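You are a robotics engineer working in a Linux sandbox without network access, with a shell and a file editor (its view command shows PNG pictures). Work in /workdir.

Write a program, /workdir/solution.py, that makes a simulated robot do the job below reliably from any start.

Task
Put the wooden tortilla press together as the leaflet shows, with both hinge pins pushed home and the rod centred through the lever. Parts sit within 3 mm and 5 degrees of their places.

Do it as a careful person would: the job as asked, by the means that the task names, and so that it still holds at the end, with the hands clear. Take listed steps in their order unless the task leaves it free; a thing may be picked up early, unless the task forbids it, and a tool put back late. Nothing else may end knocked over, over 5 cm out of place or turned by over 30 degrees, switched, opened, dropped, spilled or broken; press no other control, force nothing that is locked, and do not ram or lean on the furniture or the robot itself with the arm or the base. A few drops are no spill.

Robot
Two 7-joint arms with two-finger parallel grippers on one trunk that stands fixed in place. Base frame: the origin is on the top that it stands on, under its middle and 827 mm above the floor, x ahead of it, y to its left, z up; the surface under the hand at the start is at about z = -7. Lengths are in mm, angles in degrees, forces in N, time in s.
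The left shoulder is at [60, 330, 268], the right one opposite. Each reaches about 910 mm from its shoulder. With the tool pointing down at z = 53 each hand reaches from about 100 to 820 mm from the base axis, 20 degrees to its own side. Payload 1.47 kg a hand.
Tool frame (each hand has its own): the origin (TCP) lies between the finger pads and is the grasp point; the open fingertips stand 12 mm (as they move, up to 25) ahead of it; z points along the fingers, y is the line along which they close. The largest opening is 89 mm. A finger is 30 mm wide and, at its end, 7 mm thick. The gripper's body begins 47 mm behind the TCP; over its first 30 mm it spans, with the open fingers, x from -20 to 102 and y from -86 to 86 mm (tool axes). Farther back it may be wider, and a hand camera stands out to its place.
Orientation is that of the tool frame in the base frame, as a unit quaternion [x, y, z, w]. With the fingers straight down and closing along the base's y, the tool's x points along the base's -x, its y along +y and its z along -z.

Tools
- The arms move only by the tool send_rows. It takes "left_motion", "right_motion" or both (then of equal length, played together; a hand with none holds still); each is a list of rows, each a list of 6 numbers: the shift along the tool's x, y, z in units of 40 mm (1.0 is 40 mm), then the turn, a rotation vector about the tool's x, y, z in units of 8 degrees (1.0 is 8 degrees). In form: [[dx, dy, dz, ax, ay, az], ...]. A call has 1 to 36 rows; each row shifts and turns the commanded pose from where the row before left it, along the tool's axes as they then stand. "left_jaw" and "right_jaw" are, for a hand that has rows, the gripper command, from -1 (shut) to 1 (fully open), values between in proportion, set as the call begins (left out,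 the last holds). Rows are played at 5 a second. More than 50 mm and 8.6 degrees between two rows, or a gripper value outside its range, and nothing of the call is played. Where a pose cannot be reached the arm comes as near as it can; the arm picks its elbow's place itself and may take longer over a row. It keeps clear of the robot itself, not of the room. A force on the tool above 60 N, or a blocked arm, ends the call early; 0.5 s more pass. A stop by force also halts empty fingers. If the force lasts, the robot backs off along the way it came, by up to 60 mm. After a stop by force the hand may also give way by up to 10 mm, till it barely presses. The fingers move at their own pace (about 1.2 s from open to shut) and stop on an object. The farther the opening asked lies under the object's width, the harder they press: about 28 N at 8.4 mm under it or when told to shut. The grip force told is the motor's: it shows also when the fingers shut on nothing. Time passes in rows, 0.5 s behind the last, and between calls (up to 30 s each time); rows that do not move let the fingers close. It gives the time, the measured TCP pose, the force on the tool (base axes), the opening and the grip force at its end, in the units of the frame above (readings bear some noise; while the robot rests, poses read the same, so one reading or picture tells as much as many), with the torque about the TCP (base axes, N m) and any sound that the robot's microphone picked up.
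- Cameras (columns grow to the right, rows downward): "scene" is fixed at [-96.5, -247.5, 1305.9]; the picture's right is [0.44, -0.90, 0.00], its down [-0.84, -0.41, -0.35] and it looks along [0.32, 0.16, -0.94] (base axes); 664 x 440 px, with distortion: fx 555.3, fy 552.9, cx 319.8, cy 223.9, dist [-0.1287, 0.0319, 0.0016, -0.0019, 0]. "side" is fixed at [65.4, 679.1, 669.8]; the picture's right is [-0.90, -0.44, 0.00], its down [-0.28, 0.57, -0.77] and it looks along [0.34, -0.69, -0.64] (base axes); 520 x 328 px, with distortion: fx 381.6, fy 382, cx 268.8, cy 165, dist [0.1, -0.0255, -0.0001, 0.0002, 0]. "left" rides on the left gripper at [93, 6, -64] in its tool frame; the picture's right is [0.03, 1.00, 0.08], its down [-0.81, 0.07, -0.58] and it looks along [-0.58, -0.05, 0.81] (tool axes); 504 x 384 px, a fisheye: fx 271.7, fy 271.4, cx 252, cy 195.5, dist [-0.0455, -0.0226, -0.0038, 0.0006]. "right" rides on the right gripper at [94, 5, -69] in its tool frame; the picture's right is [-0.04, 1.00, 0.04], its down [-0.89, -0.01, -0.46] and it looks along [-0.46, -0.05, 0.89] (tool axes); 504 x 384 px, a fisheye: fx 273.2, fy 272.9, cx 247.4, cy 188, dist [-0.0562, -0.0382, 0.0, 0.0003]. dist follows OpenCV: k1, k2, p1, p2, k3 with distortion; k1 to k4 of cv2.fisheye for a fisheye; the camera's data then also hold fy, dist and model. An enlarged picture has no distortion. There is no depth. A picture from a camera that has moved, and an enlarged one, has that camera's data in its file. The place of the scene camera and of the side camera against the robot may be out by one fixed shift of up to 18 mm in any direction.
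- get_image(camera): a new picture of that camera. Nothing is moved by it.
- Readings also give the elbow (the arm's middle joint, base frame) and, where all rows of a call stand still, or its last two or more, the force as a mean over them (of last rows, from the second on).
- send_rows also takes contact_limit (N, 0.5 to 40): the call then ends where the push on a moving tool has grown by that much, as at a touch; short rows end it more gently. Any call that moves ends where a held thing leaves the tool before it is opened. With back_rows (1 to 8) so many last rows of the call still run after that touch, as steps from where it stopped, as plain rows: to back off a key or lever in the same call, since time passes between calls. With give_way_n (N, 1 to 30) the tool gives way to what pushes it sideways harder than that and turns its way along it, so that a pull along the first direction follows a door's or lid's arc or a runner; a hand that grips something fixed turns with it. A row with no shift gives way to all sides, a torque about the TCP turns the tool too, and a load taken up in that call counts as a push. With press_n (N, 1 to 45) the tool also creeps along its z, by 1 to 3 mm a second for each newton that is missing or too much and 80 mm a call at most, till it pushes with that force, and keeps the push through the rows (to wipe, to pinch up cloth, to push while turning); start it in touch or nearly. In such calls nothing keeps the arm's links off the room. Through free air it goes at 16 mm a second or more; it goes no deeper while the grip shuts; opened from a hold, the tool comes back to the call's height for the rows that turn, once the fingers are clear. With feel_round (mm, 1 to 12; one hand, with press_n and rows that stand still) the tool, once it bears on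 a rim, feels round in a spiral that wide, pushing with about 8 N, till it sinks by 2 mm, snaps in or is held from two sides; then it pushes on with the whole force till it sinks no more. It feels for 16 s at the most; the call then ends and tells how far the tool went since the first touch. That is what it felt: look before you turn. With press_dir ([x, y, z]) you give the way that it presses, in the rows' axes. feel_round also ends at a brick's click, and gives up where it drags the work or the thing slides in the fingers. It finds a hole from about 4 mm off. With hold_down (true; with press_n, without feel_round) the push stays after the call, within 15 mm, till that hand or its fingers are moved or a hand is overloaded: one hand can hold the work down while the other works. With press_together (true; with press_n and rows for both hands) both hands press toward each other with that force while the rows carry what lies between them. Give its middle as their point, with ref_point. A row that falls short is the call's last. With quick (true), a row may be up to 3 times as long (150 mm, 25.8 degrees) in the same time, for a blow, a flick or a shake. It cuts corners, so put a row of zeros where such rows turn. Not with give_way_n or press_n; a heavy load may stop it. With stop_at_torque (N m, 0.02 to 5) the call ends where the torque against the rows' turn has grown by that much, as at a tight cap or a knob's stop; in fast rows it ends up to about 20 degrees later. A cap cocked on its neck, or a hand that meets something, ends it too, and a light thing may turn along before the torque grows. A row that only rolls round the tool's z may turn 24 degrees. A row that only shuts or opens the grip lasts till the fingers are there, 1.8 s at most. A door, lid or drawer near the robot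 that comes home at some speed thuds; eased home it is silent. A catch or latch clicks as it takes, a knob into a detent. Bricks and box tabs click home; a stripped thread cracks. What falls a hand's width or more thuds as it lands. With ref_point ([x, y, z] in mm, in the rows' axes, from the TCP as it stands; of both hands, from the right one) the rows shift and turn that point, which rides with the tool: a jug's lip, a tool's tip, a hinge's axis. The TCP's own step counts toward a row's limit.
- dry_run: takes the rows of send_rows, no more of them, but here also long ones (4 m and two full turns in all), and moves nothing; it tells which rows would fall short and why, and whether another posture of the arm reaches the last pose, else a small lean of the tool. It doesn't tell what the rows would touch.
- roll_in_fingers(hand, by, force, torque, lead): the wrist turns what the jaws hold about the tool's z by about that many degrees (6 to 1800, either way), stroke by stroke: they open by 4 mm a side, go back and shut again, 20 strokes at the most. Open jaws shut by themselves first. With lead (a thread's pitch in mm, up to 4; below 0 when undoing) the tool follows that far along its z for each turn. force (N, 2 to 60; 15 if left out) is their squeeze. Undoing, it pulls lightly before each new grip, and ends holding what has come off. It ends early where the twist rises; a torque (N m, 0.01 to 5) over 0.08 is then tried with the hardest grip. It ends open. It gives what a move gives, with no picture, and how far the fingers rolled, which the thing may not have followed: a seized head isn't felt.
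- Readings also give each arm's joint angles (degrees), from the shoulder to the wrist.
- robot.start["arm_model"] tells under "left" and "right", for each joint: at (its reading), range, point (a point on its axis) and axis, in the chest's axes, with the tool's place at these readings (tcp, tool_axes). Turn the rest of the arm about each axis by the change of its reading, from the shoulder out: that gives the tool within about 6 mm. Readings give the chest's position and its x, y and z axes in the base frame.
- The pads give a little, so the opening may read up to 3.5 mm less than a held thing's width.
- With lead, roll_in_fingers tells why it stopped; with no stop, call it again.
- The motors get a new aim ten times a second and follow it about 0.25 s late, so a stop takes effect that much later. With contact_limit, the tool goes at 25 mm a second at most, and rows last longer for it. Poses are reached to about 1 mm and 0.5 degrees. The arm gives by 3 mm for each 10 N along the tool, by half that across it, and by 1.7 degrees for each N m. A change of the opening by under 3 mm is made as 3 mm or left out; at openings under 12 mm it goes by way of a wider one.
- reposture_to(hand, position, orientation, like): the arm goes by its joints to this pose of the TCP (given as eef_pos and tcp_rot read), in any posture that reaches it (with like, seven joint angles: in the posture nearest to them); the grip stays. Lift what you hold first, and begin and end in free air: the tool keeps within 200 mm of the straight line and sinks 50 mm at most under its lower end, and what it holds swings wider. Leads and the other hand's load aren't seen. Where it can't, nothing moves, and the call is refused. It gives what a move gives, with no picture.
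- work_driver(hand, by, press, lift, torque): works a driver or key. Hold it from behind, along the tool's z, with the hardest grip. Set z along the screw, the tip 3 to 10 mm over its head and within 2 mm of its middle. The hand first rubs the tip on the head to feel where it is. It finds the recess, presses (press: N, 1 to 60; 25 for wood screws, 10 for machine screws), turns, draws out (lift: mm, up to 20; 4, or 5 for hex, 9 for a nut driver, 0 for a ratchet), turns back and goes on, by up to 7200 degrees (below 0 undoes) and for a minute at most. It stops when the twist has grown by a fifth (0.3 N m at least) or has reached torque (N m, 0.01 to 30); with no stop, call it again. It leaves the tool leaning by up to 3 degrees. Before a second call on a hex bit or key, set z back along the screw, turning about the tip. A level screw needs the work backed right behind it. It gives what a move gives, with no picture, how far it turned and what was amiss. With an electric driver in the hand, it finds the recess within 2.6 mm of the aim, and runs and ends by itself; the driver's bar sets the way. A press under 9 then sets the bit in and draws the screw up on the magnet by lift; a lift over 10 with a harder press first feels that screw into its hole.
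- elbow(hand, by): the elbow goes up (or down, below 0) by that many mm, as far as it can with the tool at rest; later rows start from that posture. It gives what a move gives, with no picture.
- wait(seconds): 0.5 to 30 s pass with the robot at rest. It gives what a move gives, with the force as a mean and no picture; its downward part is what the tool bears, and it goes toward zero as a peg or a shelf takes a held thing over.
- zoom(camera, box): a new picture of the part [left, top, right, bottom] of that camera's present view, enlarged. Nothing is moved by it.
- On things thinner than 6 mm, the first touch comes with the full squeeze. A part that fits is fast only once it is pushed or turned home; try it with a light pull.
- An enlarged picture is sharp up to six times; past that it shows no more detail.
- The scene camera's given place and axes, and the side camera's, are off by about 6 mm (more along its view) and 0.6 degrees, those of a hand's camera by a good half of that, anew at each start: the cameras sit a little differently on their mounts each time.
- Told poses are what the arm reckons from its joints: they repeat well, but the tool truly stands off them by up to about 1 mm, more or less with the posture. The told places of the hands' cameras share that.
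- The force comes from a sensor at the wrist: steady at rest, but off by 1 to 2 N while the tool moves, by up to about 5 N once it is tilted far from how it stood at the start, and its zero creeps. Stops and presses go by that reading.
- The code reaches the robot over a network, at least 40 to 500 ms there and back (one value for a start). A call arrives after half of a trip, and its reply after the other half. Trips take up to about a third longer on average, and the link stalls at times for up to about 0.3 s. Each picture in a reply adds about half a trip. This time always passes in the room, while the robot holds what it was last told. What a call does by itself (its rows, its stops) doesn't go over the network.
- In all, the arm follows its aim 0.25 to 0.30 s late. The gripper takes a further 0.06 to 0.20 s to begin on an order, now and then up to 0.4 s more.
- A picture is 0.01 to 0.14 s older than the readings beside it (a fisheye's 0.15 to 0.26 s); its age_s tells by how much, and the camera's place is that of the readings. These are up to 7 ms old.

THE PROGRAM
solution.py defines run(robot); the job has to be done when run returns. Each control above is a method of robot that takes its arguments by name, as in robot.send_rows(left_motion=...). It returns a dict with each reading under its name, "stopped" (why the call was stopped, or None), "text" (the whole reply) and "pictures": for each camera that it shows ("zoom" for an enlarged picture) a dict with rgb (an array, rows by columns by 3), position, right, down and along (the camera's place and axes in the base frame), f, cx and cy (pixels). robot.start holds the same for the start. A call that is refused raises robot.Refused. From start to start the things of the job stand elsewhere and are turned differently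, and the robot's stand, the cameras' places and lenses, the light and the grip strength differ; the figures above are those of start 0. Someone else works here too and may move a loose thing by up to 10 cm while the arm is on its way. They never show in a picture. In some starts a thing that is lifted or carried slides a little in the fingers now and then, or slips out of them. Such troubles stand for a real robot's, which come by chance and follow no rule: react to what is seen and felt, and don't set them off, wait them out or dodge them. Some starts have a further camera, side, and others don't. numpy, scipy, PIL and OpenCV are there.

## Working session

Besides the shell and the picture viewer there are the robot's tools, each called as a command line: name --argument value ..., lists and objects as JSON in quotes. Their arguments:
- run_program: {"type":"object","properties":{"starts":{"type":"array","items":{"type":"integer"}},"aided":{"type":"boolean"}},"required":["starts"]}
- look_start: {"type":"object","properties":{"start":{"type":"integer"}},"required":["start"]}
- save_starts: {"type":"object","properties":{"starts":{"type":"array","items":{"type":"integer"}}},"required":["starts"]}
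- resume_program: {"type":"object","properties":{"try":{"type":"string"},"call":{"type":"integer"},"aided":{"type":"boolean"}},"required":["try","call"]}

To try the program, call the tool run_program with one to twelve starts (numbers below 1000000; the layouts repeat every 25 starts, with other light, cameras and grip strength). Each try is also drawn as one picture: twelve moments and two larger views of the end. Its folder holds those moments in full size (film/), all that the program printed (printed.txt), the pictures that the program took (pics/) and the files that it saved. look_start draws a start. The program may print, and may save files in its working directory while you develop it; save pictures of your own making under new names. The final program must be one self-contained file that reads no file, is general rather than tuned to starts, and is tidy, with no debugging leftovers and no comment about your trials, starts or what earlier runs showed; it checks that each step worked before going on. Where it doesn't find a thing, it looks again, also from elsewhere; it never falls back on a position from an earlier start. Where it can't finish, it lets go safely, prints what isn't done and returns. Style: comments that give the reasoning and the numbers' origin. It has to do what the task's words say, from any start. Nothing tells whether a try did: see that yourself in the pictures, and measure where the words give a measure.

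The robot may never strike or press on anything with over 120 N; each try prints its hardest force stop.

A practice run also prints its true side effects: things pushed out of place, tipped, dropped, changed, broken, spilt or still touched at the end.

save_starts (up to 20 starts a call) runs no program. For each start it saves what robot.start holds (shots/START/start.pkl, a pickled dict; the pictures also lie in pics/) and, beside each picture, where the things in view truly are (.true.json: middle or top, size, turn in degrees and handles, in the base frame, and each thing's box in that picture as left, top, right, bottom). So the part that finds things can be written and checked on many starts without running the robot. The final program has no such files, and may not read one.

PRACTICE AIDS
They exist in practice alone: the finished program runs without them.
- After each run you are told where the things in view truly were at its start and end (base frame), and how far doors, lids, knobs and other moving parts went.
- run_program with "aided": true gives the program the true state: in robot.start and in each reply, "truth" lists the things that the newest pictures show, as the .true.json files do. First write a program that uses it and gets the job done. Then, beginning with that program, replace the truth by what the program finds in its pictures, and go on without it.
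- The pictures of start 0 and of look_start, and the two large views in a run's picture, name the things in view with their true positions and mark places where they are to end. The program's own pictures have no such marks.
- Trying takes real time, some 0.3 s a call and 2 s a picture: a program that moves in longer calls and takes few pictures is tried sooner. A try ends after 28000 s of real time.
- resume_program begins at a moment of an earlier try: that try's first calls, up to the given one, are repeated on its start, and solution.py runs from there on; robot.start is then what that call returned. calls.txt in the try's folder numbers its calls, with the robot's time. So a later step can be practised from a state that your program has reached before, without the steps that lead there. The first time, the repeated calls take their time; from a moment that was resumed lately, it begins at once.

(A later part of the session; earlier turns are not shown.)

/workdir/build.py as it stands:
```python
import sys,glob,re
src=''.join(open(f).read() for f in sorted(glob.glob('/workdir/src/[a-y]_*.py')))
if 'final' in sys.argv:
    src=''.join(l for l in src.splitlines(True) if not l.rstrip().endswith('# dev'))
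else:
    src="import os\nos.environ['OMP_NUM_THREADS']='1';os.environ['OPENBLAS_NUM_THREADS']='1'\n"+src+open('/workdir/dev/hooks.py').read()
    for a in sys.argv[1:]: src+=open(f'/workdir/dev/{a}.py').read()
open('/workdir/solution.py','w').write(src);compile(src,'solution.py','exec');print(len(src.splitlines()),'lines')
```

```bash
cd /workdir && cat src/g_plan.py
```

```text
# ---------------------------------------------------------------------------
# Where parts belong, and how to hold them
# ---------------------------------------------------------------------------

class Seat:
    """A part's place in the base's frame; it goes in along its own axis `way`, by `depth` mm."""

    def __init__(self, kind, T, way, depth):
        self.kind, self.T, self.way, self.depth = kind, T, way, depth


Grasp = namedtuple("Grasp", "T width cost")  # the tool in the part's frame; width 0 is a push
Goal = namedtuple("Goal", "T run seat")  # where a part is left, and its last stretch in its own frame
Move = namedtuple("Move", "cost hand part grasp opening goal")

STEEPEST = 62  # leaning more, the cable box would touch the table
HEADROOM = 135  # the finished press stands 114 mm above the table


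def leaflet_steps(s):
    """The leaflet's steps 2 to 7 (step 1 is the base, which lies ready)."""
    def pair(kind, x, y, z, way, depth):
        return [Seat(kind, shift(side * x * s, y * s, z * s) @ turn(Z, 90 + 90 * side), way, depth * s)
                for side in (-1, 1)]

    def single(kind, y, z, way, depth):
        return pair(kind, 0, y, z, way, depth)[:1]

    return {"short posts in the wide-set mortises": pair("short post", 68, 110.5, 21, -Z, 18),
            "plate between the short posts": single("plate", 20.9, 38, -Z, 30),
            "hinge pins pushed home": pair("pin", 64.4, 110.5, 28.3, X, 48.4),
            "tall posts in the close-set mortises": pair("tall post", 22.75, -112, 43, -Z, 18),
            "lever between the tall posts": single("lever", -2, 72, -Z, 28),
            "rod centred through the lever": single("rod", -112, 72.2, X, 79.8)}


def symmetries(kind):
    """Turns of a part that leave it looking the same."""
    flips = (0,) if kind in ("base", "plate", "lever", "pin") else (0, 180)
    rolls = range(-60, 61, 15) if kind in ROUND else (0,)
    return [turn(Z, flip) @ turn(X, roll) for flip in flips for roll in rolls]


def nearest_form(kind, wanted, T):
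    """Of the poses that look the same as `wanted`, the one nearest to T."""
    best = max((wanted @ S for S in symmetries(kind)), key=lambda P: np.trace(P[:3, :3].T @ T[:3, :3]))
    return best @ turn(X, offset(best, T)[3]) if kind in ROUND else best


def reach(shape, way):
    """How far a shape reaches from its origin along one of its own directions."""
    return extent(placed(pose(), shape.boxes), way)[1]


def holds(part):
    """Where a part can be pinched: the box between the pads, the spot aimed at, a cost, and
    planes (normal, least distance) that the fingertips must not cross."""
    boxes, up = part.shape.boxes, part.T[2, :3]
    face = boxes[2 * (part.kind == "plate")]
    floor = -reach(part.shape, -up)

    def line(cylinder):
        """A cylinder touches the pads along a line, which has to lie 2.5 mm inside them."""
        return box((cylinder[0, 0] + 3, cylinder[1, 0]), cylinder[1, 1], 2.5)

    if part.kind == "pin":
        # Best with the pads short of the head's inner face: then it goes home in one push.
        neck, (rest,) = face[1, 0], resting_poses("pin", part.shape)
        ground = rest[2, :3], 1.5 - rest[2, 3]
        return [(line(face), (neck - 12, 0, 3.5), 0, [ground, (-X, 1.5 - neck)]),
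                (line(face), (neck - 2, 0, 6), 0.5, [ground]),
                *[(line(boxes[1]), (neck + x, 0, 6), 1, [ground, (X, neck + 3)]) for x in (12, 28)]]
    if part.kind == "rod":
        # Off the middle, so that more of it goes in, yet between its cradles; else it lies flat.
        return [(line(face), (side * x, 0, 4), cost, limits) for side in (-1, 1)
                for x, cost, limits in ((5, 0, []), (5, 1, [(up, floor + 1)]), (22, 1, [(up, floor + 1)]))]
    limits = [(up, floor + 2.5), (Z, face[0, 2] + 3)]
    if part.kind == "plate":
        return [(face, face.mean(0), 0, limits)]
    if part.kind == "lever":
        return [(face, (0, y, 0), abs(y) / 25, limits) for y in (0, -25, 25, -50, 50)]
    top = face[1, 2] - 12
    return [(face, (0, 0, z), (top - z) / 100, limits) for z in np.arange(top, face[0, 2] + 15, -22)]


def grasps(part, step):
    """Ways to pinch a part as it lies, with the tool leaning by multiples of `step` degrees."""
    yaws = (0, 90, 180, 270) if "post" in part.kind else (90, 270) if part.kind == "lever" else (0, 180)
    rolls = np.arange(-30, 31, step) if part.kind in ROUND else (0,)
    for (face, spot, cost, limits), yaw, roll, pitch in itertools.product(holds(part), yaws, rolls,
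                                                                          np.arange(-180, 180, step)):
        G = turn(X, roll) @ turn(Z, yaw) @ DOWN @ turn(Y, pitch)
        if lean(part.T @ G) > STEEPEST:
            continue
        across = 0 if yaw % 180 else 1
        width = face[1, across] - face[0, across]
        x, y, z = G[:3, :3].T
        tip = spot + 11 * z
        for normal, least in 3 * limits:
            short = least - (tip @ normal - 15.3 * abs(x @ normal) - (width / 2 + 12) * abs(y @ normal))
            way = unit(normal - (normal @ y) * y)
            tip = tip + way * max(short, 0) / max(way @ normal, 0.1)
        G[:3, 3] = tip - fingertip(width) * z
        touching = np.stack(np.meshgrid(*(np.linspace(*face[:, i], 1 if i == across else 40) for i in range(3))), -1)
        on_pad = (np.abs((touching - tip) @ x) < 15) & (np.abs((touching - tip) @ z + 19.5) < 19.5)
        share = on_pad.mean() * np.diff(face, axis=0).prod() / width / (70 if part.kind in ROUND else 600)  # mm²
        if share > 0.3:
            yield Grasp(G, width, cost + 2 * max(0, 1 - share))


def pushes(part, way):
    """Ways to set the side of the shut fingers, 7 mm above their tips, behind a round part."""
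    for yaw, roll, pitch in itertools.product((0, 180), range(-30, 31, 15), range(-30, 31, 15)):
        G = turn(X, roll) @ turn(Z, yaw) @ DOWN @ turn(Y, pitch)
        G[:3, 3] = -way * (reach(part.shape, -way) + 15.3 / np.cos(np.radians(pitch))) - (fingertip(0) - 7) * G[:3, 2]
        yield Grasp(G, 0, (pitch / 25) ** 2)


def way_in(goal):
    """A part's poses from the start of its run to where it is left."""
    return [goal.T @ pose(at=-share * goal.run) for share in (1, 0.5, 0)]


# ---------------------------------------------------------------------------
# Free space: postures, routes and viewpoints
# ---------------------------------------------------------------------------

def between_arms(first, second):
    """What is left between two arms' bulks beyond the margin; the grippers' is 20 mm."""
    balls = np.linalg.norm(first[0][:, None, :3] - second[0][:, :3], axis=2) - first[0][:, 3:] - second[0][:, 3]
    return min(balls.min(), clearance(first[1], second[1], 35) - 20) if balls.min() > -20 else balls.min()


class Bench:
    """What is known of the table and the things on it, and the room that they leave."""

    def __init__(self, hands):
        self.hands = hands
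        self.table, self.scale, self.shapes = 0.0, 1.0, make_shapes(1.0)
        self.fixed, self.press, self.loose = [], [], []  # press: the base, then what is mounted
        # The robot's own mast, and the round columns of its arms on their square plates.
        self.trunk = placed(pose(), np.array([box(32, 32, (0, 900)), box(62, 62, (0, 40))] + [
            box(x, y, (-30, top)) + (*hand.shoulder[:2], 0) for hand in hands
            for x, y, top in ((66, 40, 330), (40, 66, 330), (66, 66, 1))]))
        self.parked = {self.other(hand): hand.bulk(hand.parked) for hand in hands}

    @property
    def base(self):
        return self.press[0]

    def other(self, hand):
        return self.hands[hand is self.hands[0]]

    def things(self, without=()):
        return [t for t in self.fixed + self.press + self.loose if t not in without]

    def solids(self, without=()):
        table = placed(shift(z=self.table), np.array([box((-100, 1100), 500, (-40, 0))]))
        return np.concatenate([table, self.trunk] + [t.solids() for t in self.things(without)])

    def put_press(self, T):
        change = T @ inv(self.base.T)
        for thing in self.press:
            thing.T = change @ thing.T

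    def misfit(self, part, seat):
        """How far a part is from a seat: along the way in, across it, and in degrees."""
        step = offset(nearest_form(part.kind, self.base.T @ seat.T, part.T), part.T)
        along = step[:3] @ seat.way
        return np.array([abs(along), np.linalg.norm(step[:3] - along * seat.way), np.linalg.norm(step[3:])])

    def engaged(self, part, seat):
        return part.kind == seat.kind and (self.misfit(part, seat) < (seat.depth - 4, 5, 10)).all()

    def aloft(self, hand, T, load=None):
        """The pose straight above T at which the hand and its load pass over everything."""
        return raised(T, self.table + HEADROOM - extent(hand.solids(T, 30, load))[0])

    def postures(self, hand, path, obstacles):
        """The best postures for a path of tool poses that leave the arm room, and their cost."""
        for postures, cost in hand.arm.solve(path, hand.q):
            if all(np.abs(postures[0] - q)[:6].max() > 8 for q in hand.refused) \
                    and min(clearance(hand.forearm(q), obstacles) for q in postures) > 3 \
                    and between_arms(hand.bulk(postures), self.parked[hand]) > 0:
                yield postures, cost

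    def posture(self, hand, path, obstacles):
        return next(self.postures(hand, path, obstacles), (None, np.inf))

    def route(self, hand, start, end):
        """Postures to pass so that the swing from one posture to another meets nothing."""
        obstacles, other = self.solids(), self.other(hand).bulk(self.other(hand).q)

        def solids(q):
            return hand.solids(hand.arm.forward(q)[0][0], hand.width, hand.load)

        def leeway(q):
            return min(clearance(np.r_[solids(q), hand.forearm(q)], obstacles, 15), between_arms(hand.bulk(q), other) + 10)

        def legs(first, last, splits):
            path = np.linspace(first, last, int(np.abs(last - first).max() / 8) + 3)
            gaps, lows = [leeway(q) for q in path], [extent(solids(q))[0] for q in path]
            blocked = min(gaps) < min(gaps[0], gaps[-1], 12) - 3
            # The robot takes a long swing or one that sags only in parts.
            if not splits or not blocked and min(lows) > min(lows[0], lows[-1]) - 12 and len(path) < 15:
                if min(gaps) < min(3, leeway(start) - 1):
                    raise Trouble("no free way for the arm")
                return [last]
            middle = (first + last) / 2
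            T = raised(hand.arm.forward(middle)[0][0], max(0, (lows[0] + lows[-1]) / 2 - extent(solids(middle))[0]))
            asides = [(0, 0, 40), (-60, 0, 20), (60, 0, 20), (0, -60, 20), (0, 60, 20)] if blocked else [(0, 0, 0)]
            tried = [hand.arm.toward(middle[None], pose(at=aside) @ T, 15) for aside in asides]
            middle = max([q for (q,), (reached,) in tried if reached and hand.arm.allows(q)] + [middle], key=leeway)
            return legs(first, middle, splits - 1) + legs(middle, last, splits - 1)

        return legs(start, end, 3)

    def viewpoint(self, hand, points, radius, liked, eyes, others):
        """A posture and tool pose, near the `liked` pose, from which the camera sees most of the
        points, and sees them from another side than the earlier `eyes` did."""
        target = (points.min(0) + points.max(0)) / 2
        heading = np.degrees(np.arctan2(-liked[0, 1], liked[1, 1]))
        stances = [liked] + [turn(Z, heading + yaw) @ DOWN @ tilt for yaw in (0, -45, 45, -90, 90, 180)
                             for tilt in (pose(), turn(Y, 20), turn(X, 20), turn(X, -20))]
        options = [liked]
        for stance, u, v in itertools.product(stances, (-0.35, 0, 0.35), (-0.45, -0.15, 0.15)):
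            T = self.aloft(hand, stance, hand.load)
            camera = T @ hand.mount
            ray = camera[:3, :3] @ unit(np.array([u, v, 1]))
            if ray[2] < -0.5:
                distance = max((target[2] - camera[2, 3]) / ray[2], radius / 0.55)
                options.append(pose(at=target - distance * ray - camera[:3, 3]) @ T)

        def merit(T):
            eye = (T @ hand.mount)[:3, 3]
            near = [gripper_in_sight(T, hand.width)] + ([hand.load.at(T @ hand.load.T)] if hand.load else [])
            seen = (1 - hidden(points, eye, near + others).mean()) * hand.window(T, target, radius)[1]
            apart = min([35] + [angle(eye - target, e - target) for e in eyes]) / 35
            distance, twist = gap(liked, T)
            return seen * (1 + 2 * apart) - (max(0, angle(eye - target, Z) - 30) / 25) ** 2 - distance / 1500 - twist / 250

        obstacles = self.solids()
        for T in sorted(options, key=merit, reverse=True):
            if clearance(hand.solids(T, hand.width, hand.load), obstacles, 16) > 15:
                postures, cost = self.posture(hand, [T], obstacles)
                if cost < 4:
                    return postures[0], T
        raise Trouble("no place to look from")


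# ---------------------------------------------------------------------------
# Choosing the next move
# ---------------------------------------------------------------------------

class Planner:
    """Finds the next move toward some empty seats, for the bench as it now is. Costs add up
    from a weak hold, a leaning tool, little room and strained joints; a plain move costs about 1.
    `whim` scatters them, so that a move that failed is not just repeated."""

    DEAREST = 14

    def __init__(self, bench, seats, whim=0.0):
        self.bench, self.seats, self.whim = bench, seats, whim
        self.random = np.random.default_rng(round(100 * whim))
        self.visits, self.braces, self.step = {}, {}, 15

    def room(self, hand, path, width, obstacles):
        """The cost of the squeeze along a path near things, and how wide the fingers may open."""
        best = np.inf, None
        for spare, cost in ((16, 0), (8, 0.5)) if width else ((0, 0),):
            solids = np.concatenate([hand.solids(T, w) for T in path for w in (width, width + spare)])
            if cost < best[0] and clearance(solids, obstacles, 1) > 0.3:
                solids[:, 0, 2] += 7  # so that the top below the fingertips does not count
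                beside = clearance(solids, obstacles, 8)
                if beside > 1.2:
                    best = min(best, (cost + (8 - beside) ** 2 / 40, width + spare))
        return best

    def visit(self, hand, part, grasp, goal, without):
        """The cost of picking a part up (without a goal) or leaving it at a goal, and the opening to use."""
        bench = self.bench
        path = [T @ grasp.T for T in (way_in(goal) if goal else [part.T])]
        key = hand, round(grasp.width), len(without), (np.round(path, 2) + 0.0).tobytes()
        if key not in self.visits:
            obstacles = bench.solids(without)
            cost, opening = self.room(hand, path, grasp.width, obstacles)
            if opening is not None:
                postures, strain = bench.posture(hand, [bench.aloft(hand, path[0], part.at(inv(grasp.T)))] + path, obstacles)
                cost += strain
                if postures is not None and goal and goal.seat and part.kind in ROUND:
                    cost += next(self.brace(hand, goal, postures), [np.inf])[0] / 2
            self.visits[key] = cost, opening
        return self.visits[key]

    def stances(self, hand, seat, side):
        """Where a hand's shut fingers can press the work down against a push toward the base's
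        `side`: for a pin on the far post, which leaves the plate free to line up; for the rod on the plate."""
        bench = self.bench
        spots = [(68, 110.5, 45)] if seat.kind == "pin" else [(55, -58, 39), (55, 45, 39)]
        leans = [pose()] + [turn(Z, bearing) @ turn(Y, side * by) @ turn(Z, -bearing)
                            for by in (20, 35) for bearing in (0, -50, 50, -100, 100)]
        obstacles, found = bench.solids(), []
        for (rank, spot), tilt, yaw in itertools.product(enumerate(spots), leans, range(0, 360, 90)):
            T = bench.base.T @ pose(at=np.multiply(spot, (side, 1, 1)) * bench.scale) @ tilt @ turn(Z, yaw) @ DOWN
            lowest = np.clip(-20 * T[2, :2], -1, 1) * (13, 7)  # the corner of the tips that touches
            T = T @ shift(*-lowest, -fingertip(0))
            if clearance(hand.solids(raised(T, 9), 0), obstacles, 7) > 6:
                for postures, cost in itertools.islice(bench.postures(hand, [bench.aloft(hand, T), T], obstacles), 0, 5, 2):
                    found.append((cost + rank + (lean(T) / 40) ** 2, postures[0], T, hand.bulk(postures)))
        return sorted(found, key=lambda stance: stance[0])

    def brace(self, hand, goal, postures):
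        """The other hand's stances (cost, posture above, pose) that are clear of a pushing hand."""
        side = np.sign(self.bench.base.T[:3, 0] @ goal.T[:3, :3] @ goal.run)
        if (hand, side) not in self.braces:
            self.braces[hand, side] = self.stances(self.bench.other(hand), goal.seat, side)
        pusher = hand.bulk(postures[[0, 1, -1]])
        for cost, q, T, bulk in self.braces[hand, side]:
            if between_arms(bulk, pusher) > 3:
                yield cost, q, T

    def seat_options(self, part, grasp):
        """The ways (grasp, goal) in which a part can go into one of the seats."""
        for seat, S in itertools.product(self.seats, symmetries(part.kind)):
            way = -seat.way if part.kind == "rod" and carry(grasp.T, (0, 0, 15))[0] > 0 else seat.way
            # Pads that would meet the post, which ends 17 mm above the bore, leave the rest of
            # the way to a push from behind.
            tip = fingertip(grasp.width)
            pads = extent(placed(grasp.T, np.array([box(15.3, 1, (tip - 25, tip))])), way)[1]
            short = max(0, pads + 1.2 + seat.depth - reach(part.shape, way)) if part.kind in ROUND else 0
            short += 2 * (short > 0)
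            if seat.depth - short > 20:
                yield (grasp._replace(cost=grasp.cost + (short > 0)),
                       Goal(self.bench.base.T @ seat.T @ S @ pose(at=-short * way), (seat.depth + 8 - short) * way, seat))

    def cheapest(self, part, options, without, bound=DEAREST, holder=None):
        """The cheapest of some (grasp, goal) pairs as a move, or None. `holder` has the part already."""
        bench, best = self.bench, None
        around = [t.solids() for t in bench.things(bench.press + without) if t.kind != "board"] + [bench.trunk]
        options = [(grasp.cost + (lean(part.T @ grasp.T) / 40) ** 2 * (not holder) + (lean(goal.T @ grasp.T) / 40) ** 2
                    + self.whim * self.random.random(), grasp, goal)
                   for grasp, goal in options if lean(goal.T @ grasp.T) < STEEPEST]
        for (cost, grasp, goal), hand in itertools.product(sorted(options, key=lambda o: o[0]),
                                                           [holder] if holder else bench.hands):
            if cost > bound - 0.7:  # hardly any pair of visits costs less
                break
            opening = 0
            if grasp.width and not holder:
                picking, opening = self.visit(hand, part, grasp, None, without)
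                cost += picking
                if cost > bound or clearance(hand.solids(part.T @ grasp.T, grasp.width + 16), part.solids(), 3) < 2:
                    continue
            cost += self.visit(hand, part, grasp, goal, without)[0]
            if cost < bound and all(clearance(part.at(T).solids(), np.concatenate(around), 2) > 1 for T in way_in(goal)):
                best, bound = Move(cost, hand, part, grasp, opening, goal), cost
        return best

    def direct(self, part, without, bound=DEAREST):
        """A part straight into a seat; one that is stuck in it already is pushed the rest of the way."""
        for seat in self.seats:
            if part.kind in ROUND and self.bench.engaged(part, seat):
                rest = carry(inv(part.T), (self.bench.base.T @ seat.T)[:3, 3])[0]
                way = X if part.kind == "pin" else np.sign(rest) * X
                goal = Goal(part.T @ shift(rest), (abs(rest) + 7) * way, seat)
                return self.cheapest(part, [(grasp, goal) for grasp in pushes(part, way)], without, bound)
        return self.cheapest(part, [o for grasp in grasps(part, self.step) for o in self.seat_options(part, grasp)], without, bound)

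    def spots(self, part, supports, avoid=()):
        """Poses in which a part can be set down as it lay before: at a few free places, from
        where both hands reach best outward, and at least 130 mm from the points to `avoid`."""
        bench, places, found = self.bench, [], []
        rest = max(resting_poses(part.kind, part.shape, every=True), key=lambda T: T[2, :3] @ part.T[2, :3])
        grid = sorted(itertools.product(range(220, 521, 20), range(-380, 381, 20)),
                      key=lambda p: np.hypot(p[0] - 400, p[1]))
        obstacles = bench.solids([part])
        low, high = part.shape.boxes.min((0, 1)) - 8, part.shape.boxes.max((0, 1)) + 8
        corners = np.array(list(itertools.product(*zip(low, high))))
        turns = [turn(Z, yaw) @ rest for yaw in range(0, 360, 45)]
        for place, support in itertools.product(np.array(grid), [t for t in bench.fixed + bench.press if t.kind in supports]):
            if len(places) > 5 or any(np.linalg.norm(place - p) < 90 for p in places) \
                    or any(np.linalg.norm(place - p[:2]) < 130 for p in avoid):
                continue
            top, here = support.shape.boxes[0, 1, 2], []
            for T in shift(*place, support.T[2, 3] + top) @ np.array(turns):
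                feet = carry(inv(support.T) @ T, corners) * (1, 1, 0) + (0, 0, top - 1)
                if box_distance(feet, support.shape.boxes).max() <= 0 \
                        and clearance(part.at(raised(T, 9)).solids(), obstacles, 8) > 7:
                    here.append(T)
            if len(here) > 3:
                places.append(place)
                found += here
        return found

    def set_down(self, part, T, without, bound=DEAREST):
        goal = Goal(T, -10 * T[2, :3], None)
        return self.cheapest(part, [(grasp, goal) for grasp in grasps(part, self.step)], without, bound)

    def staged(self, part, without, bound=DEAREST):
        """The first of two moves: to a spot where the part lies better for the second."""
        best, lifting = None, min([grasp.cost + self.visit(hand, part, grasp, None, without)[0]
                                   for grasp in grasps(part, self.step) for hand in self.bench.hands], default=np.inf)
        for tried, T in enumerate(self.spots(part, ("board", "base", "plate")) if lifting < bound - 4 else []):
            second = self.direct(part.at(T), without, bound - 2 - lifting)
            first = second and self.set_down(part, T, without, bound - 2 - second.cost)
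            if first:
                best = first._replace(cost=first.cost + second.cost + 2)
                bound = best.cost - 0.5
            if best and best.cost - lifting < 5 + tried / 4:  # the longer the search, the less choosy
                break
        return best

    def best(self, parts, without=()):
        best = None
        for way, part in itertools.product((self.direct, self.staged), parts):
            if not best or way == self.direct or best.cost > 6:
                best = way(part, [part, *without], best.cost if best else self.DEAREST) or best
        return best

    def next_move(self):
        bench = self.bench
        parts = [t for t in bench.loose if t.kind == self.seats[0].kind]
        if not parts:
            raise Lost(f"a {self.seats[0].kind} is nowhere to be seen")
        parts = [t for t in parts if any(bench.engaged(t, seat) for seat in self.seats)] or parts
        move = self.best(parts)
        # Otherwise some loose thing near the part or its seat has to be put aside first.
        busy = [t.T[:3, 3] for t in parts] + [carry(bench.base.T @ s.T, -s.depth * s.way) for s in self.seats]
        for thing in bench.loose:
            near = box_distance(carry(inv(thing.T), busy), thing.shape.boxes).min() < 120
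            self.visits.clear()
            if not move and near and thing not in parts and self.best(parts, [thing]):
                moves = (self.set_down(thing, T, [thing]) for T in self.spots(thing, ("board",), busy))
                move = next(filter(None, moves), None)
        if not move:
            raise Lost(f"no hand can bring a {parts[0].kind} to its place")
        return move

    def held_move(self, hand, part, to_seat):
        """What to do with a part that is still in the fingers after a setback."""
        grasp = Grasp(inv(hand.load.T), hand.width, 0)
        options = list(self.seat_options(part, grasp)) if to_seat else []
        move = self.cheapest(part, options, [part], holder=hand) or self.cheapest(
            part, [(grasp, Goal(T, -10 * T[2, :3], None)) for T in [part.T] + self.spots(part, ("board",))],
            [part], holder=hand)
        if not move:
            raise Trouble(f"no place to put the {part.kind} down")
        return move
```

```bash
cd /workdir && cat src/h_job.py dev/hooks.py dev/aided.py dev/base.py dev/t_plan.py
```

```text
# ---------------------------------------------------------------------------
# The job
# ---------------------------------------------------------------------------

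SEATED = 1.5, 1.8, 3  # mm along, mm across, degrees: inside the task's 3 mm and 5 degrees


def landmarks(things, near=None, within=np.inf):
    """Some points on things' edges as seen from above, and the radius of a ball round them."""
    T = things[0].T
    points = carry(T, Group(things).outline(carry(inv(T), T[:3, 3] + 500 * Z))[:, :3])
    if near is not None:
        points = points[np.linalg.norm(points - near, axis=1) < within]
    points = points[::max(1, len(points) // 60)]
    return points, np.linalg.norm(points - (points.min(0) + points.max(0)) / 2, axis=1).max() + 25


def seat_mouth(goal, part):
    """The point of a part at its goal, in its own frame, where it has to fit closely."""
    boxes = part.shape.boxes
    if part.kind == "plate":
        return boxes[1].mean(0)
    if part.kind == "lever":
        return np.array([0, boxes[0, 0, 1] + 13, 0])
    way = unit(goal.run)
    return way * (reach(part.shape, way) + 8) - goal.run


class Job:
    def __init__(self, robot):
        self.robot = robot
        self.hands = [Hand(robot, name) for name in HANDS]
        self.bench = Bench(self.hands)
        self.hand = self.hands[0]  # the one at work
        self.held = None  # the part in its fingers, with the pose at which it lay
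        self.steps = leaflet_steps(1.0)

    # -- getting about ------------------------------------------------------

    def swing(self, hand, q, T):
        if gap(hand.T, T)[0] < 3 and gap(hand.T, T)[1] < 1 and np.abs(q - hand.q).max() < 10:
            return
        for posture in self.bench.route(hand, hand.q, q)[:-1]:
            hand.swing(posture, hand.arm.forward(posture)[0][0])
        hand.swing(q, T)

    def go_above(self, path, load):
        """Swing to above the first pose of a path, in a posture that suits all of it."""
        above = self.bench.aloft(self.hand, path[0], load)
        postures, _ = self.bench.posture(self.hand, [above] + path, self.bench.solids())
        if postures is None:
            raise Trouble("out of reach")
        self.swing(self.hand, postures[0], above)
        return postures

    def rise(self, hand):
        above = self.bench.aloft(hand, hand.aim, hand.load)
        if above[2, 3] > hand.aim[2, 3] + 3:
            hand.glide(above)

    def park(self, hand):
        self.rise(hand)
        if gap(hand.T, hand.siding)[0] > 10:
            self.swing(hand, hand.parked, hand.siding)

    def use(self, hand):
        """Let one hand have the table to itself: the other waits out to its side."""
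        self.park(self.bench.other(hand))
        self.hand = hand

    # -- looking ------------------------------------------------------------

    def look(self, points, radius, liked, without):
        """Views of some points from two well-spaced places."""
        hand, views = self.hand, []
        for _ in range(2):
            self.swing(hand, *self.bench.viewpoint(hand, points, radius, liked, [v.T[:3, 3] for v in views],
                                                   self.bench.things(without)))
            hand.rest()
            if not hand.calibrated and hand.width > 88:
                hand.calibrate()
            views += hand.views((points.min(0) + points.max(0)) / 2, radius)
        return views

    def refit(self, part, views, doubt=3.0, guesses=()):
        """Correct a part's pose from views, trying other `guesses` of it too."""
        others, length = self.bench.things([part]), np.ptp(part.shape.boxes, axis=(0, 1)).max()
        found = max((fit_firmly(part.shape, T, views,
                                freedom(T, pose(), (doubt, doubt, 0.7), np.array([20, 20, 60 * doubt]) / length),
                                freedom(T, pose(), doubt, 70 * doubt / length), others)
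                     for T in [part.T, *guesses]), key=lambda f: f.score)
        note("refit", part.kind, len(views), round(found.score, 2), offset(part.T, found.T))  # dev
        show("refit", views, [part.at(found.T)], others)  # dev
        if found.score < FOUND:
            raise Lost(f"the {part.kind} is not where it was")
        part.T = upright(part.kind, found.T)

    def refit_press(self, views, about, doubt=3.0):
        """Correct the pose of the base, and all that is mounted on it, from views."""
        bench = self.bench
        T = bench.base.T
        found = fit(Group(bench.press), T, views, freedom(T, pose(), (doubt, doubt, 0.8), (0, 0, doubt / 3)),
                    bench.things(bench.press), carry(inv(T), about), most=450)
        note("refit press", len(views), round(found.score, 2), offset(T, found.T))  # dev
        show("press", views, [Thing("g", Group(bench.press), found.T)], bench.things(bench.press))  # dev
        if found.score < FOUND:
            raise Lost("the base is not where it was")
        bench.put_press(found.T)

    def refit_load(self):
        """See how the part sits in the fingers; the pads leave it three ways to slide."""
        hand, load = self.hand, self.hand.load
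        lines = load.shape.outline(carry(inv(load.T), hand.mount[:3, 3]))
        points = carry(hand.T @ load.T, lines[:, :3])
        middle = carry(hand.T, (45, 0, 25)) if load.kind in ("plate", "lever") else (points.min(0) + points.max(0)) / 2
        views = hand.views(middle, np.linalg.norm(points - middle, axis=1).max() + 12)
        if load.kind == "lever":
            views += hand.views(carry(hand.T, (-50, 0, 10)), 50)
        for view in views:
            view.T, view.near = hand.mount, [gripper_in_sight(pose(), hand.width + 1)]
        T = load.T
        for wide in (1, 3, 1):
            # One view tells distance poorly, so the pose from the grasp stands unless the part has slid.
            found = fit_firmly(load.shape, T, views, freedom(T, pose(), (0.3, 0.2, 0.3), 0.2, 0.7),
                               freedom(T, pose(), (2 * wide, 0.4, 2 * wide), (0.5, 3 * wide, 0.7), 0.5),
                               about=carry(inv(T), (0, 0, 15)), tolerance=0.4, most=400)
            note("in hand", load.kind, wide, round(found.score, 2), round(found.size, 3), offset(pose(at=(0, 0, 15)), found.T @ inv(load.T) @ pose(at=(0, 0, 15))))  # dev
            T = found.T
            if found.score > FOUND + 0.1 and wide == 1:
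                break
        show("hand", views, [load.at(T)], [])  # dev
        if found.score > FOUND:
            load.T = T

    def check(self, part, seat):
        """See where a part has come to lie, and against the base if it was put into a seat."""
        bench = self.bench
        points, radius = landmarks([part])
        views = self.look(points, max(radius, 70), self.hand.aim, [part])
        guesses = []
        if seat:
            self.refit_press(views, part.T[:3, 3])
            guesses = [part.T @ shift(x) for x in (-18, -9, 9)] if part.kind in ROUND \
                else [nearest_form(part.kind, bench.base.T @ seat.T, part.T)]
        self.refit(part, views, guesses=guesses)
        note("SEEN", part.kind, seat and bench.misfit(part, seat))  # dev

    # -- handling -----------------------------------------------------------

    def take(self, move):
        bench, hand, part, grasp = self.bench, move.hand, move.part, move.grasp
        planned = part.T
        views = self.look(*landmarks([part]), bench.aloft(hand, part.T @ grasp.T), [part])
        self.refit(part, views, guesses=[part.T @ turn(X, 180)] * ("post" in part.kind))
        if max(gap(nearest_form(part.kind, planned, part.T), part.T)) > 4:
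            raise Trouble(f"the {part.kind} lies otherwise than thought")
        pick = part.T @ grasp.T
        self.go_above([pick], part.at(inv(grasp.T)))
        over = extent(part.solids())[1] + 12 - extent(placed(pick, finger_boxes(move.opening)))[0]
        hand.glide(raised(pick, over), width=move.opening)
        hand.rest()
        last = hand.views(carry(pick, (0, 0, 15)), 55)
        self.refit(part, views + last, 1.0)
        if Evidence(part.shape, part.T, last, 5, bench.things([part])).score(0.9) < FOUND / 2:
            raise Lost(f"the {part.kind} has been moved")
        pick = part.T @ grasp.T
        hand.glide(raised(pick, over - 7))
        hand.glide(pick, 25, contact_limit=8)
        if gap(hand.T, pick)[0] > 3:
            raise Lost("the fingers met something")
        hand.jaws(0)
        if not -4 < hand.width - grasp.width < 2:
            hand.jaws(move.opening)
            raise Lost(f"the fingers missed the {part.kind}")
        # The pads centre the part between them; in their plane it stays where it was.
        hand.load = part.at(nudge(offset(hand.T, pick) * [1, 0, 1, 0, 1, 0]) @ inv(grasp.T))
        hand.load_width, self.held = hand.width, part
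        bench.loose.remove(part)
        self.rise(hand)

    def let_go(self):
        hand, part = self.hand, self.held
        part.T = upright(part.kind, hand.T @ hand.load.T)
        hand.load = None
        self.bench.loose.append(part)
        hand.jaws(hand.width + 10)
        self.rise(hand)

    @contextlib.contextmanager
    def held_down(self, goal, postures):
        """A pin or the rod takes about 10 N and the press slides at 5, so meanwhile the other
        hand presses it down, giving way sideways so as not to drag it."""
        if goal.seat.kind not in ROUND:
            yield
            return
        helper = self.bench.other(self.hand)
        helper.jaws(0)
        for _, q, T in itertools.islice(Planner(self.bench, []).brace(self.hand, goal, postures), 12):
            with contextlib.suppress(Trouble):
                self.swing(helper, q, self.bench.aloft(helper, T))
                break
        else:
            raise Trouble("the other hand cannot hold the press")
        note("BRACE", helper.name, T[:3, 3], round(lean(T)))  # dev
        helper.glide(raised(T, 8))
        helper.press(-Z, 30, 15, give_way_n=2, hold_down=True)
        try:
            if abs(helper.T[2, 3] - T[2, 3]) > 5:
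                raise Lost("the other hand missed the press")
            yield
        finally:
            helper.press(-Z, 1, 10, give_way_n=2)
            self.park(helper)

    def insert(self, goal, feeling):
        """Move the load along the last stretch to its goal; tells whether it went in."""
        hand, kind = self.hand, self.held.kind
        way, length = unit(goal.run), np.linalg.norm(goal.run)
        start, mouth, end = (goal.T @ pose(at=by * way) @ inv(hand.load.T)
                             for by in (-length, 4 - length, 0 if kind == "rod" else 2))
        forward = goal.T[:3, :3] @ way

        def advance():
            if kind in ROUND:  # from 12 mm in it is fast, and can be pushed on from behind
                return hand.drive(end, 16) < length - 20
            for limit in (4, 8, 12):  # passing a chamfer may take more than the first
                hand.glide(end, 8, contact_limit=limit)
                if (end - hand.T)[:3, 3] @ forward < 5.5:
                    return True
            return False

        hand.glide(mouth)
        if advance():
            return True
        if feeling:
            hand.press(forward, 8, 2, feel_round=5)
            aside = carry(hand.T @ inv(mouth), mouth[:3, 3]) - mouth[:3, 3]
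            end = pose(at=aside - (aside @ forward) * forward) @ end
            if advance():
                return True
        hand.glide(start, 15)
        return False

    def deliver(self, goal):
        bench, hand, part = self.bench, self.hand, self.held
        on_base = inv(bench.base.T) @ goal.T
        mouth = carry(goal.T, seat_mouth(goal, part))
        liked = bench.aloft(hand, way_in(goal)[0] @ inv(hand.load.T), hand.load)
        views = self.look(*landmarks(bench.press, mouth, 110 if part.kind == "plate" else 60), liked, bench.press)
        self.refit_press(views, mouth)
        self.refit_load()
        path = [T @ inv(hand.load.T) for T in way_in(goal._replace(T=bench.base.T @ on_base))]
        with self.held_down(goal, self.go_above(path, hand.load)):
            hand.glide(raised(path[0], 15))
            hand.glide(path[0], 25, contact_limit=8)
            for feeling in (False, True):
                hand.rest()
                self.refit_load()
                if part.kind != "plate":  # which hides its seat
                    self.refit_press(views + hand.views(mouth, 60), mouth, 1.0)
                if self.insert(goal._replace(T=bench.base.T @ on_base), feeling):
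                    return self.let_go()
            self.rise(hand)
            raise Trouble(f"the {part.kind} does not go in")

    def set_down(self, goal):
        hand = self.hand
        self.go_above([T @ inv(hand.load.T) for T in way_in(goal)], hand.load)
        hand.rest()
        self.refit_load()
        T = goal.T @ inv(hand.load.T)
        hand.glide(raised(T, 15))
        hand.glide(raised(T, -3), 8, contact_limit=4)
        self.let_go()

    def push(self, move):
        """Push a part that is stuck in its bore on with the shut fingers; a pin, till its head bears."""
        hand, goal = self.hand, move.goal
        path = [T @ move.grasp.T for T in way_in(goal)]
        forward = goal.T[:3, :3] @ unit(goal.run)
        beyond = 2 * (move.part.kind == "pin")
        hand.jaws(0)
        with self.held_down(goal, self.go_above(path, move.part.at(inv(move.grasp.T)))):
            hand.glide(raised(path[0], 20))
            hand.glide(path[0], 25, contact_limit=8)
            if not hand.stopped:
                short = hand.drive(pose(at=beyond * forward) @ path[-1], 24)
                move.part.T = pose(at=-max(0, short - beyond) * forward) @ goal.T
                hand.glide(pose(at=-6 * forward) @ hand.aim)
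            self.rise(hand)
        hand.jaws(60)

    # -- the leaflet's steps ------------------------------------------------

    def empty(self, seats):
        """The seats that are not filled yet. Loose parts found seated join the press."""
        bench = self.bench
        for part, seat in itertools.product(list(bench.loose), seats):
            if part.kind == seat.kind and (bench.misfit(part, seat) < SEATED).all():
                bench.loose.remove(part)
                bench.press.append(part)
        return [seat for seat in seats if not any(bench.engaged(part, seat) for part in bench.press)]

    def make(self, move):
        note("MOVE", move.part.kind, move.hand.name, round(move.cost, 2), (move.part.T @ move.grasp.T)[:3, 3], "->", move.goal.T[:3, 3], bool(move.goal.seat), "lean", round(lean(move.part.T @ move.grasp.T)), round(lean(move.goal.T @ move.grasp.T)), move.grasp.T[:3, 3], move.grasp.T[:3, 0], move.opening)  # dev
        self.use(move.hand)
        if not move.grasp.width:
            self.push(move)
        else:
            if not move.hand.load:
                self.take(move)
            (self.deliver if move.goal.seat else self.set_down)(move.goal)
        self.check(move.part, move.goal.seat)

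    def mount(self, seats):
        """Fill some seats, starting afresh from what the cameras show after each setback."""
        setbacks, with_load, lost = 0, 0, False
        for _ in range(14):
            try:
                for hand in self.hands:
                    hand.rest()
                    self.rise(hand)
                if lost:
                    self.survey()
                    lost = False
                if not self.empty(seats):
                    return
                planner = Planner(self.bench, self.empty(seats), 0.5 * max(0, setbacks - 1))
                with_load = with_load + 1 if self.hand.load else 0
                self.make(planner.held_move(self.hand, self.held, with_load == 1 and self.held.kind == seats[0].kind)
                          if with_load else planner.next_move())
            except Trouble as trouble:
                note("TROUBLE", repr(trouble))  # dev
                setbacks, lost = setbacks + 1, lost or isinstance(trouble, Lost)
                if setbacks > MOST_SETBACKS:
                    raise
        raise Trouble(f"the {seats[0].kind} does not get to its place")

    def work(self):
        self.survey()
        self.steps = leaflet_steps(self.bench.scale)
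        for seats in self.steps.values():
            self.mount(seats)


MOST_SETBACKS = 3


def run(robot):
    Job(robot).work()


# ---- dev hooks ----
import os, pickle, time, traceback
np.set_printoptions(suppress=True, linewidth=200, precision=2)
_t0 = time.time(); _n = [0]
def note(*a):
    with open('log.txt', 'a') as f: print(f'{time.time()-_t0:4.0f}', *a, file=f)
def show(tag, views, things, others):
    ims = []
    for v in views:
        im = (255*(v.rgb/255.)**0.7).astype('u1')
        for t in things:
            L = carry(t.T, t.shape.outline(carry(inv(t.T), v.T[:3, 3]))[:, :3]); L = L[v.shows(L, others)]
            u = np.round(v.pixels(L)).astype(int); im[u[:, 1], u[:, 0]] = (0, 255, 0)
        ims.append(cv2.resize(im, (504, 504)))
    _n[0] += 1
    pickle.dump(dict(tag=tag,views=[dict(rgb=cv2.imencode('.png',v.rgb)[1],T=v.T,f=v.f,c=v.centre,near=[(t.kind,t.shape.boxes,t.T) for t in v.near]) for v in views[-4:]],things=[(t.kind,t.T) for t in things],others=[(t.kind,t.T) for t in others],scale=_job[0].bench.scale),open(f'f{_n[0]:03d}.pkl','wb'))
    if ims: cv2.imwrite(f'f{_n[0]:03d}_{tag}.jpg', np.hstack(ims[-4:])[..., ::-1], [cv2.IMWRITE_JPEG_QUALITY, 90]); note('   pic', _n[0])
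_run = run; _job = []; _init = Job.__init__
def _init2(self, robot): _job.append(self); _init(self, robot)
Job.__init__ = _init2
def run(robot):
    try: _run(robot)
    except BaseException:
        note(traceback.format_exc()); raise SystemExit('crash, see log')
KIND={'press base':'base','short hinge post':'short post','tall lever post':'tall post','hinge pin':'pin','pressing plate':'plate','press lever':'lever','lever rod':'rod','tortilla press board':'board','tortilla press leaflet':'leaflet'}
def from_truth(b,tr):
    s=[t for t in tr if 'board' in t['name']][0]['size'][0]/780;b.scale=s;b.shapes=make_shapes(s)
    level=[t for t in tr if 'base' in t['name']][0]['centre'][2]-15*s;b.table=level-10*s
    first=not b.press;b.loose=[];b.fixed=[]
    for t in tr:
        k=KIND.get(t['name'])
        if not k: continue
        T=pose(at=t['centre'])@turn(Z,t['yaw']+180*(k=='pin'))@turn(Y,6*(k=='pin'))
        if k=='board': T[2,3]=level
        if k=='leaflet': T[2,3]=b.table;T=T@shift(y=-96.5)@turn(X,63)
        th=Thing(k,b.shapes[k],T)
        if k in('board','leaflet'): b.fixed.append(th)
        elif k=='base':
            if first: b.press.append(th)
        elif not any(p.kind==k and gap(p.T,T)[0]<8 for p in b.press): b.loose.append(th)
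def _survey(self):
    from_truth(self.bench,self.robot.get_image(camera='scene')['truth'] if self.bench.press else self.robot.start['truth'])
Job.survey=_survey
import pickle,sys,json,glob,time,os
os.environ['OMP_NUM_THREADS']='1';os.environ['OPENBLAS_NUM_THREADS']='1'
sys.path.insert(0,'/workdir');from mont import mont
for f in sorted(glob.glob('/workdir/src/[a-y]_*.py')): exec(compile(open(f).read(),f,'exec'))
np.set_printoptions(suppress=True,linewidth=170,precision=2)
I4=np.eye(4)
def readT(r,h): return pose(Rotation.from_quat(r[h+'_tcp_rot']).as_matrix(),r[h+'_eef_pos'])
KIND={'press base':'base','short hinge post':'short post','tall lever post':'tall post','hinge pin':'pin','pressing plate':'plate','press lever':'lever','lever rod':'rod','tortilla press board':'board','tortilla press leaflet':'leaflet'}
def load(st,verbose=False):
    D=pickle.load(open(f'/workdir/runs/010_start{st}/data.pkl','rb'));d=D['data'];out=[]
    for h in HANDS:
        E=[e for e in d if e['h']==h]
        Ms=[inv(readT(e['read'],h))@camera_pose(e['pic']) for e in E]
        M0=Ms[0]@nudge(np.mean([offset(Ms[0],M) for M in Ms],0))
        F=[View(e['pic'],M0) for e in E if e['tag']=='finger']
        T,sc,_=fit(open_finger_outline(88.7),I4,F,freedom(I4,M0,[2.5,2.5,5],[.3,.3,.3]),tolerance=.25)
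        T,sc,_=fit(open_finger_outline(88.7),T,F,freedom(I4,M0,[.5,.5,1],[1,1,1]),tolerance=.2,search=False)
        M=inv(T)@M0
        if verbose: print(st,h,offset(M0,M),round(sc,2))
        for e in E:
            tool=camera_pose(e['pic'])@inv(M0);v=View(e['pic'],tool@M,[gripper_in_sight(tool,88.7)]);v.tag=e['tag'];v.h=h;out.append(v)
    truth=json.load(open(f'/workdir/shots/{st}/pics/000_scene.true.json'))['things']
    return out,truth
def overlay(v,things,others=(),k=1):
    im=cv2.resize((255*(v.rgb/255.)**0.75).astype('u1'),None,fx=k,fy=k,interpolation=cv2.INTER_CUBIC)
    for t in things:
        L=carry(t.T,t.shape.outline(carry(inv(t.T),v.T[:3,3]))[:,:3]);L=L[v.shows(L,[o for o in others if o is not t])]
        for u in np.round((v.pixels(L)+.5)*k-.5).astype(int): im[u[1],u[0]]=(0,255,0)
    return im
def loadf(run,n):
    D=pickle.load(open(f'/workdir/runs/{run}/f{n:03d}.pkl','rb'));SH=make_shapes(D['scale']);V=[]
    for v in D['views']:
        V.append(View(dict(rgb=cv2.imdecode(v['rgb'],1),f=v['f'],cx=v['c'][0]+.5,cy=v['c'][1]+.5),v['T'],[Thing(k,Blocks(b),T) for k,b,T in v['near']]))
    mk=lambda L:[Thing(k,SH.get(k,SH['base']),T) for k,T in L]
    return V,mk(D['things']),mk(D['others']),D['scale']
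exec(open('/workdir/dev/base.py').read());exec(open('/workdir/dev/aided.py').read())
note=lambda *a:0
class R: pass
def play(j,out=print):
    b=j.bench;ok=True
    for name,seats in leaflet_steps(b.scale).items():
        for k in range(8):
            if not j.empty(seats): break
            t=time.time();pl=Planner(b,j.empty(seats))
            try: m=pl.next_move()
            except Trouble as e:
                ok=False;out('  NONE',e,round(time.time()-t,1));p=[p for p in b.loose if p.kind==seats[0].kind][0];p.T=b.base.T@j.empty(seats)[0].T;continue
            out('  ',m.part.kind,m.hand.name,round(m.cost,2),'lean',round(lean(m.part.T@m.grasp.T)),round(lean(m.goal.T@m.grasp.T)),'PUSH' if not m.grasp.width else '' if m.goal.seat else ('STAGE',m.goal.T[:3,3].round()),m.goal.run.round(),round(time.time()-t,1),'s')
            m.part.T=upright(m.part.kind,m.goal.T)
    return ok
if __name__=='__main__':
  for st in map(int,sys.argv[1:]):
    r=R();r.start=pickle.load(open(f'shots/{st}/start.pkl','rb'));tr=json.load(open(f'shots/{st}/pics/000_scene.true.json'))['things']
    j=Job(r);b=j.bench;from_truth(b,tr);print('start',st,b.base.T[:3,3],tr[0]['yaw'])
    play(j)
```

```bash
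cd /workdir && python build.py aided
```

```text
1673 lines
```

run_program --starts '[10,7,0,5]' --aided true

```text
start 10: the program crashed; ended at 48 s after 11 calls; force stops 0; side effects: none; picture: runs/022_start10/film.png
truly, at the start (base frame, mm): press base middle [340.0, 3.0, 23.0], turned -96.0 degrees; short hinge post middle [353.0, -299.0, 32.0], turned 140.0 degrees; tall lever post middle [201.0, -200.0, 54.0], turned -137.0 degrees; hinge pin middle [461.0, 334.0, 15.0], turned -149.0 degrees; short hinge post middle [501.0, -380.0, 32.0], turned -112.0 degrees; tall lever post middle [435.0, -338.0, 54.0], turned -35.0 degrees; hinge pin middle [509.0, -153.0, 15.0], turned -93.0 degrees; pressing plate middle [301.0, 225.0, 31.0], turned -6.0 degrees; press lever middle [352.0, -149.0, 19.0], turned 90.0 degrees; lever rod middle [233.0, -299.0, 22.0], turned 92.0 degrees; tortilla press board middle [349.0, -16.0, 11.0], turned -88.0 degrees; tortilla press leaflet middle [713.0, 22.0, 131.0], turned -85.0 degrees
truly, at the end (base frame, mm): press base middle [340.0, 3.0, 23.0], turned -96.0 degrees; short hinge post middle [353.0, -299.0, 32.0], turned 140.0 degrees; tall lever post middle [201.0, -200.0, 54.0], turned -137.0 degrees; hinge pin middle [461.0, 334.0, 15.0], turned -149.0 degrees; short hinge post middle [501.0, -380.0, 32.0], turned -112.0 degrees; tall lever post middle [435.0, -338.0, 54.0], turned -35.0 degrees; hinge pin middle [509.0, -153.0, 15.0], turned -93.0 degrees; pressing plate middle [301.0, 225.0, 31.0], turned -6.0 degrees; press lever middle [352.0, -149.0, 19.0], turned 90.0 degrees; lever rod middle [233.0, -299.0, 22.0], turned 92.0 degrees; tortilla press board middle [349.0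, -16.0, 11.0], turned -88.0 degrees; tortilla press leaflet middle [713.0, 22.0, 131.0], turned -85.0 degrees
crash, see log

start 7: the program crashed; ended at 42 s after 11 calls; force stops 0; side effects: none; picture: runs/022_start7/film.png
truly, at the start (base frame, mm): press base middle [335.0, -31.0, 19.0], turned -95.0 degrees; short hinge post middle [492.0, -119.0, 28.0], turned 0.0 degrees; tall lever post middle [495.0, -45.0, 49.0], turned -171.0 degrees; hinge pin middle [441.0, 95.0, 11.0], turned 117.0 degrees; short hinge post middle [493.0, -197.0, 28.0], turned 174.0 degrees; tall lever post middle [390.0, -359.0, 49.0], turned -103.0 degrees; hinge pin middle [250.0, -250.0, 11.0], turned 106.0 degrees; pressing plate middle [290.0, 158.0, 27.0], turned -99.0 degrees; press lever middle [342.0, -182.0, 15.0], turned 78.0 degrees; lever rod middle [194.0, -298.0, 18.0], turned -95.0 degrees; tortilla press board middle [345.0, -32.0, 6.0], turned -95.0 degrees; tortilla press leaflet middle [702.0, -104.0, 126.0], turned -106.0 degrees
truly, at the end (base frame, mm): press base middle [335.0, -31.0, 19.0], turned -95.0 degrees; short hinge post middle [492.0, -119.0, 28.0], turned 0.0 degrees; tall lever post middle [495.0, -45.0, 49.0], turned -171.0 degrees; hinge pin middle [441.0, 95.0, 11.0], turned 117.0 degrees; short hinge post middle [493.0, -197.0, 28.0], turned 174.0 degrees; tall lever post middle [390.0, -359.0, 49.0], turned -103.0 degrees; hinge pin middle [250.0, -250.0, 11.0], turned 106.0 degrees; pressing plate middle [290.0, 158.0, 27.0], turned -99.0 degrees; press lever middle [342.0, -182.0, 15.0], turned 78.0 degrees; lever rod middle [194.0, -298.0, 18.0], turned -95.0 degrees; tortilla press board middle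 [345.0, -32.0, 6.0], turned -95.0 degrees; tortilla press leaflet middle [702.0, -104.0, 126.0], turned -106.0 degrees
crash, see log

start 0: the program crashed; ended at 39 s after 11 calls; force stops 0; side effects: none; picture: runs/022_start0/film.png
truly, at the start (base frame, mm): press base middle [342.0, 4.0, 18.0], turned -93.0 degrees; short hinge post middle [293.0, -333.0, 27.0], turned -133.0 degrees; tall lever post middle [190.0, -150.0, 49.0], turned -149.0 degrees; hinge pin middle [373.0, 351.0, 10.0], turned -23.0 degrees; short hinge post middle [511.0, -56.0, 27.0], turned 40.0 degrees; tall lever post middle [433.0, -362.0, 49.0], turned 95.0 degrees; hinge pin middle [425.0, -227.0, 10.0], turned -131.0 degrees; pressing plate middle [290.0, 215.0, 26.0], turned 83.0 degrees; press lever middle [340.0, -137.0, 14.0], turned 88.0 degrees; lever rod middle [211.0, -267.0, 17.0], turned 87.0 degrees; tortilla press board middle [352.0, 3.0, 6.0], turned -93.0 degrees; tortilla press leaflet middle [689.0, -62.0, 126.0], turned -98.0 degrees
truly, at the end (base frame, mm): press base middle [342.0, 4.0, 18.0], turned -93.0 degrees; short hinge post middle [293.0, -333.0, 27.0], turned -133.0 degrees; tall lever post middle [190.0, -150.0, 49.0], turned -149.0 degrees; hinge pin middle [373.0, 351.0, 10.0], turned -23.0 degrees; short hinge post middle [511.0, -56.0, 27.0], turned 40.0 degrees; tall lever post middle [433.0, -362.0, 49.0], turned 95.0 degrees; hinge pin middle [425.0, -227.0, 10.0], turned -131.0 degrees; pressing plate middle [290.0, 215.0, 26.0], turned 83.0 degrees; press lever middle [340.0, -137.0, 14.0], turned 88.0 degrees; lever rod middle [211.0, -267.0, 17.0], turned 87.0 degrees; tortilla press board middle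 [352.0, 3.0, 6.0], turned -93.0 degrees; tortilla press leaflet middle [689.0, -62.0, 126.0], turned -98.0 degrees
crash, see log

start 5: the program crashed; ended at 36 s after 11 calls; force stops 0; side effects: none; picture: runs/022_start5/film.png
truly, at the start (base frame, mm): press base middle [372.0, 31.0, 20.0], turned -90.0 degrees; short hinge post middle [492.0, -347.0, 29.0], turned -146.0 degrees; tall lever post middle [525.0, -279.0, 51.0], turned 70.0 degrees; hinge pin middle [467.0, 364.0, 12.0], turned 177.0 degrees; short hinge post middle [231.0, -158.0, 29.0], turned -171.0 degrees; tall lever post middle [212.0, -300.0, 41.0], turned -162.0 degrees; hinge pin middle [371.0, -252.0, 12.0], turned 124.0 degrees; pressing plate middle [285.0, 282.0, 28.0], turned 8.0 degrees; press lever middle [405.0, -131.0, 16.0], turned 109.0 degrees; lever rod middle [257.0, -267.0, 19.0], turned -88.0 degrees; tortilla press board middle [375.0, 12.0, 8.0], turned -88.0 degrees; tortilla press leaflet middle [719.0, 67.0, 128.0], turned -81.0 degrees
truly, at the end (base frame, mm): press base middle [372.0, 31.0, 20.0], turned -90.0 degrees; short hinge post middle [492.0, -347.0, 29.0], turned -146.0 degrees; tall lever post middle [525.0, -279.0, 51.0], turned 70.0 degrees; hinge pin middle [467.0, 364.0, 12.0], turned 177.0 degrees; short hinge post middle [231.0, -158.0, 29.0], turned -171.0 degrees; tall lever post middle [212.0, -300.0, 41.0], turned -162.0 degrees; hinge pin middle [371.0, -252.0, 12.0], turned 124.0 degrees; pressing plate middle [285.0, 282.0, 28.0], turned 8.0 degrees; press lever middle [405.0, -131.0, 16.0], turned 109.0 degrees; lever rod middle [257.0, -267.0, 19.0], turned -88.0 degrees; tortilla press board middle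 [375.0, 12.0, 8.0], turned -88.0 degrees; tortilla press leaflet middle [719.0, 67.0, 128.0], turned -81.0 degrees
crash, see log
```

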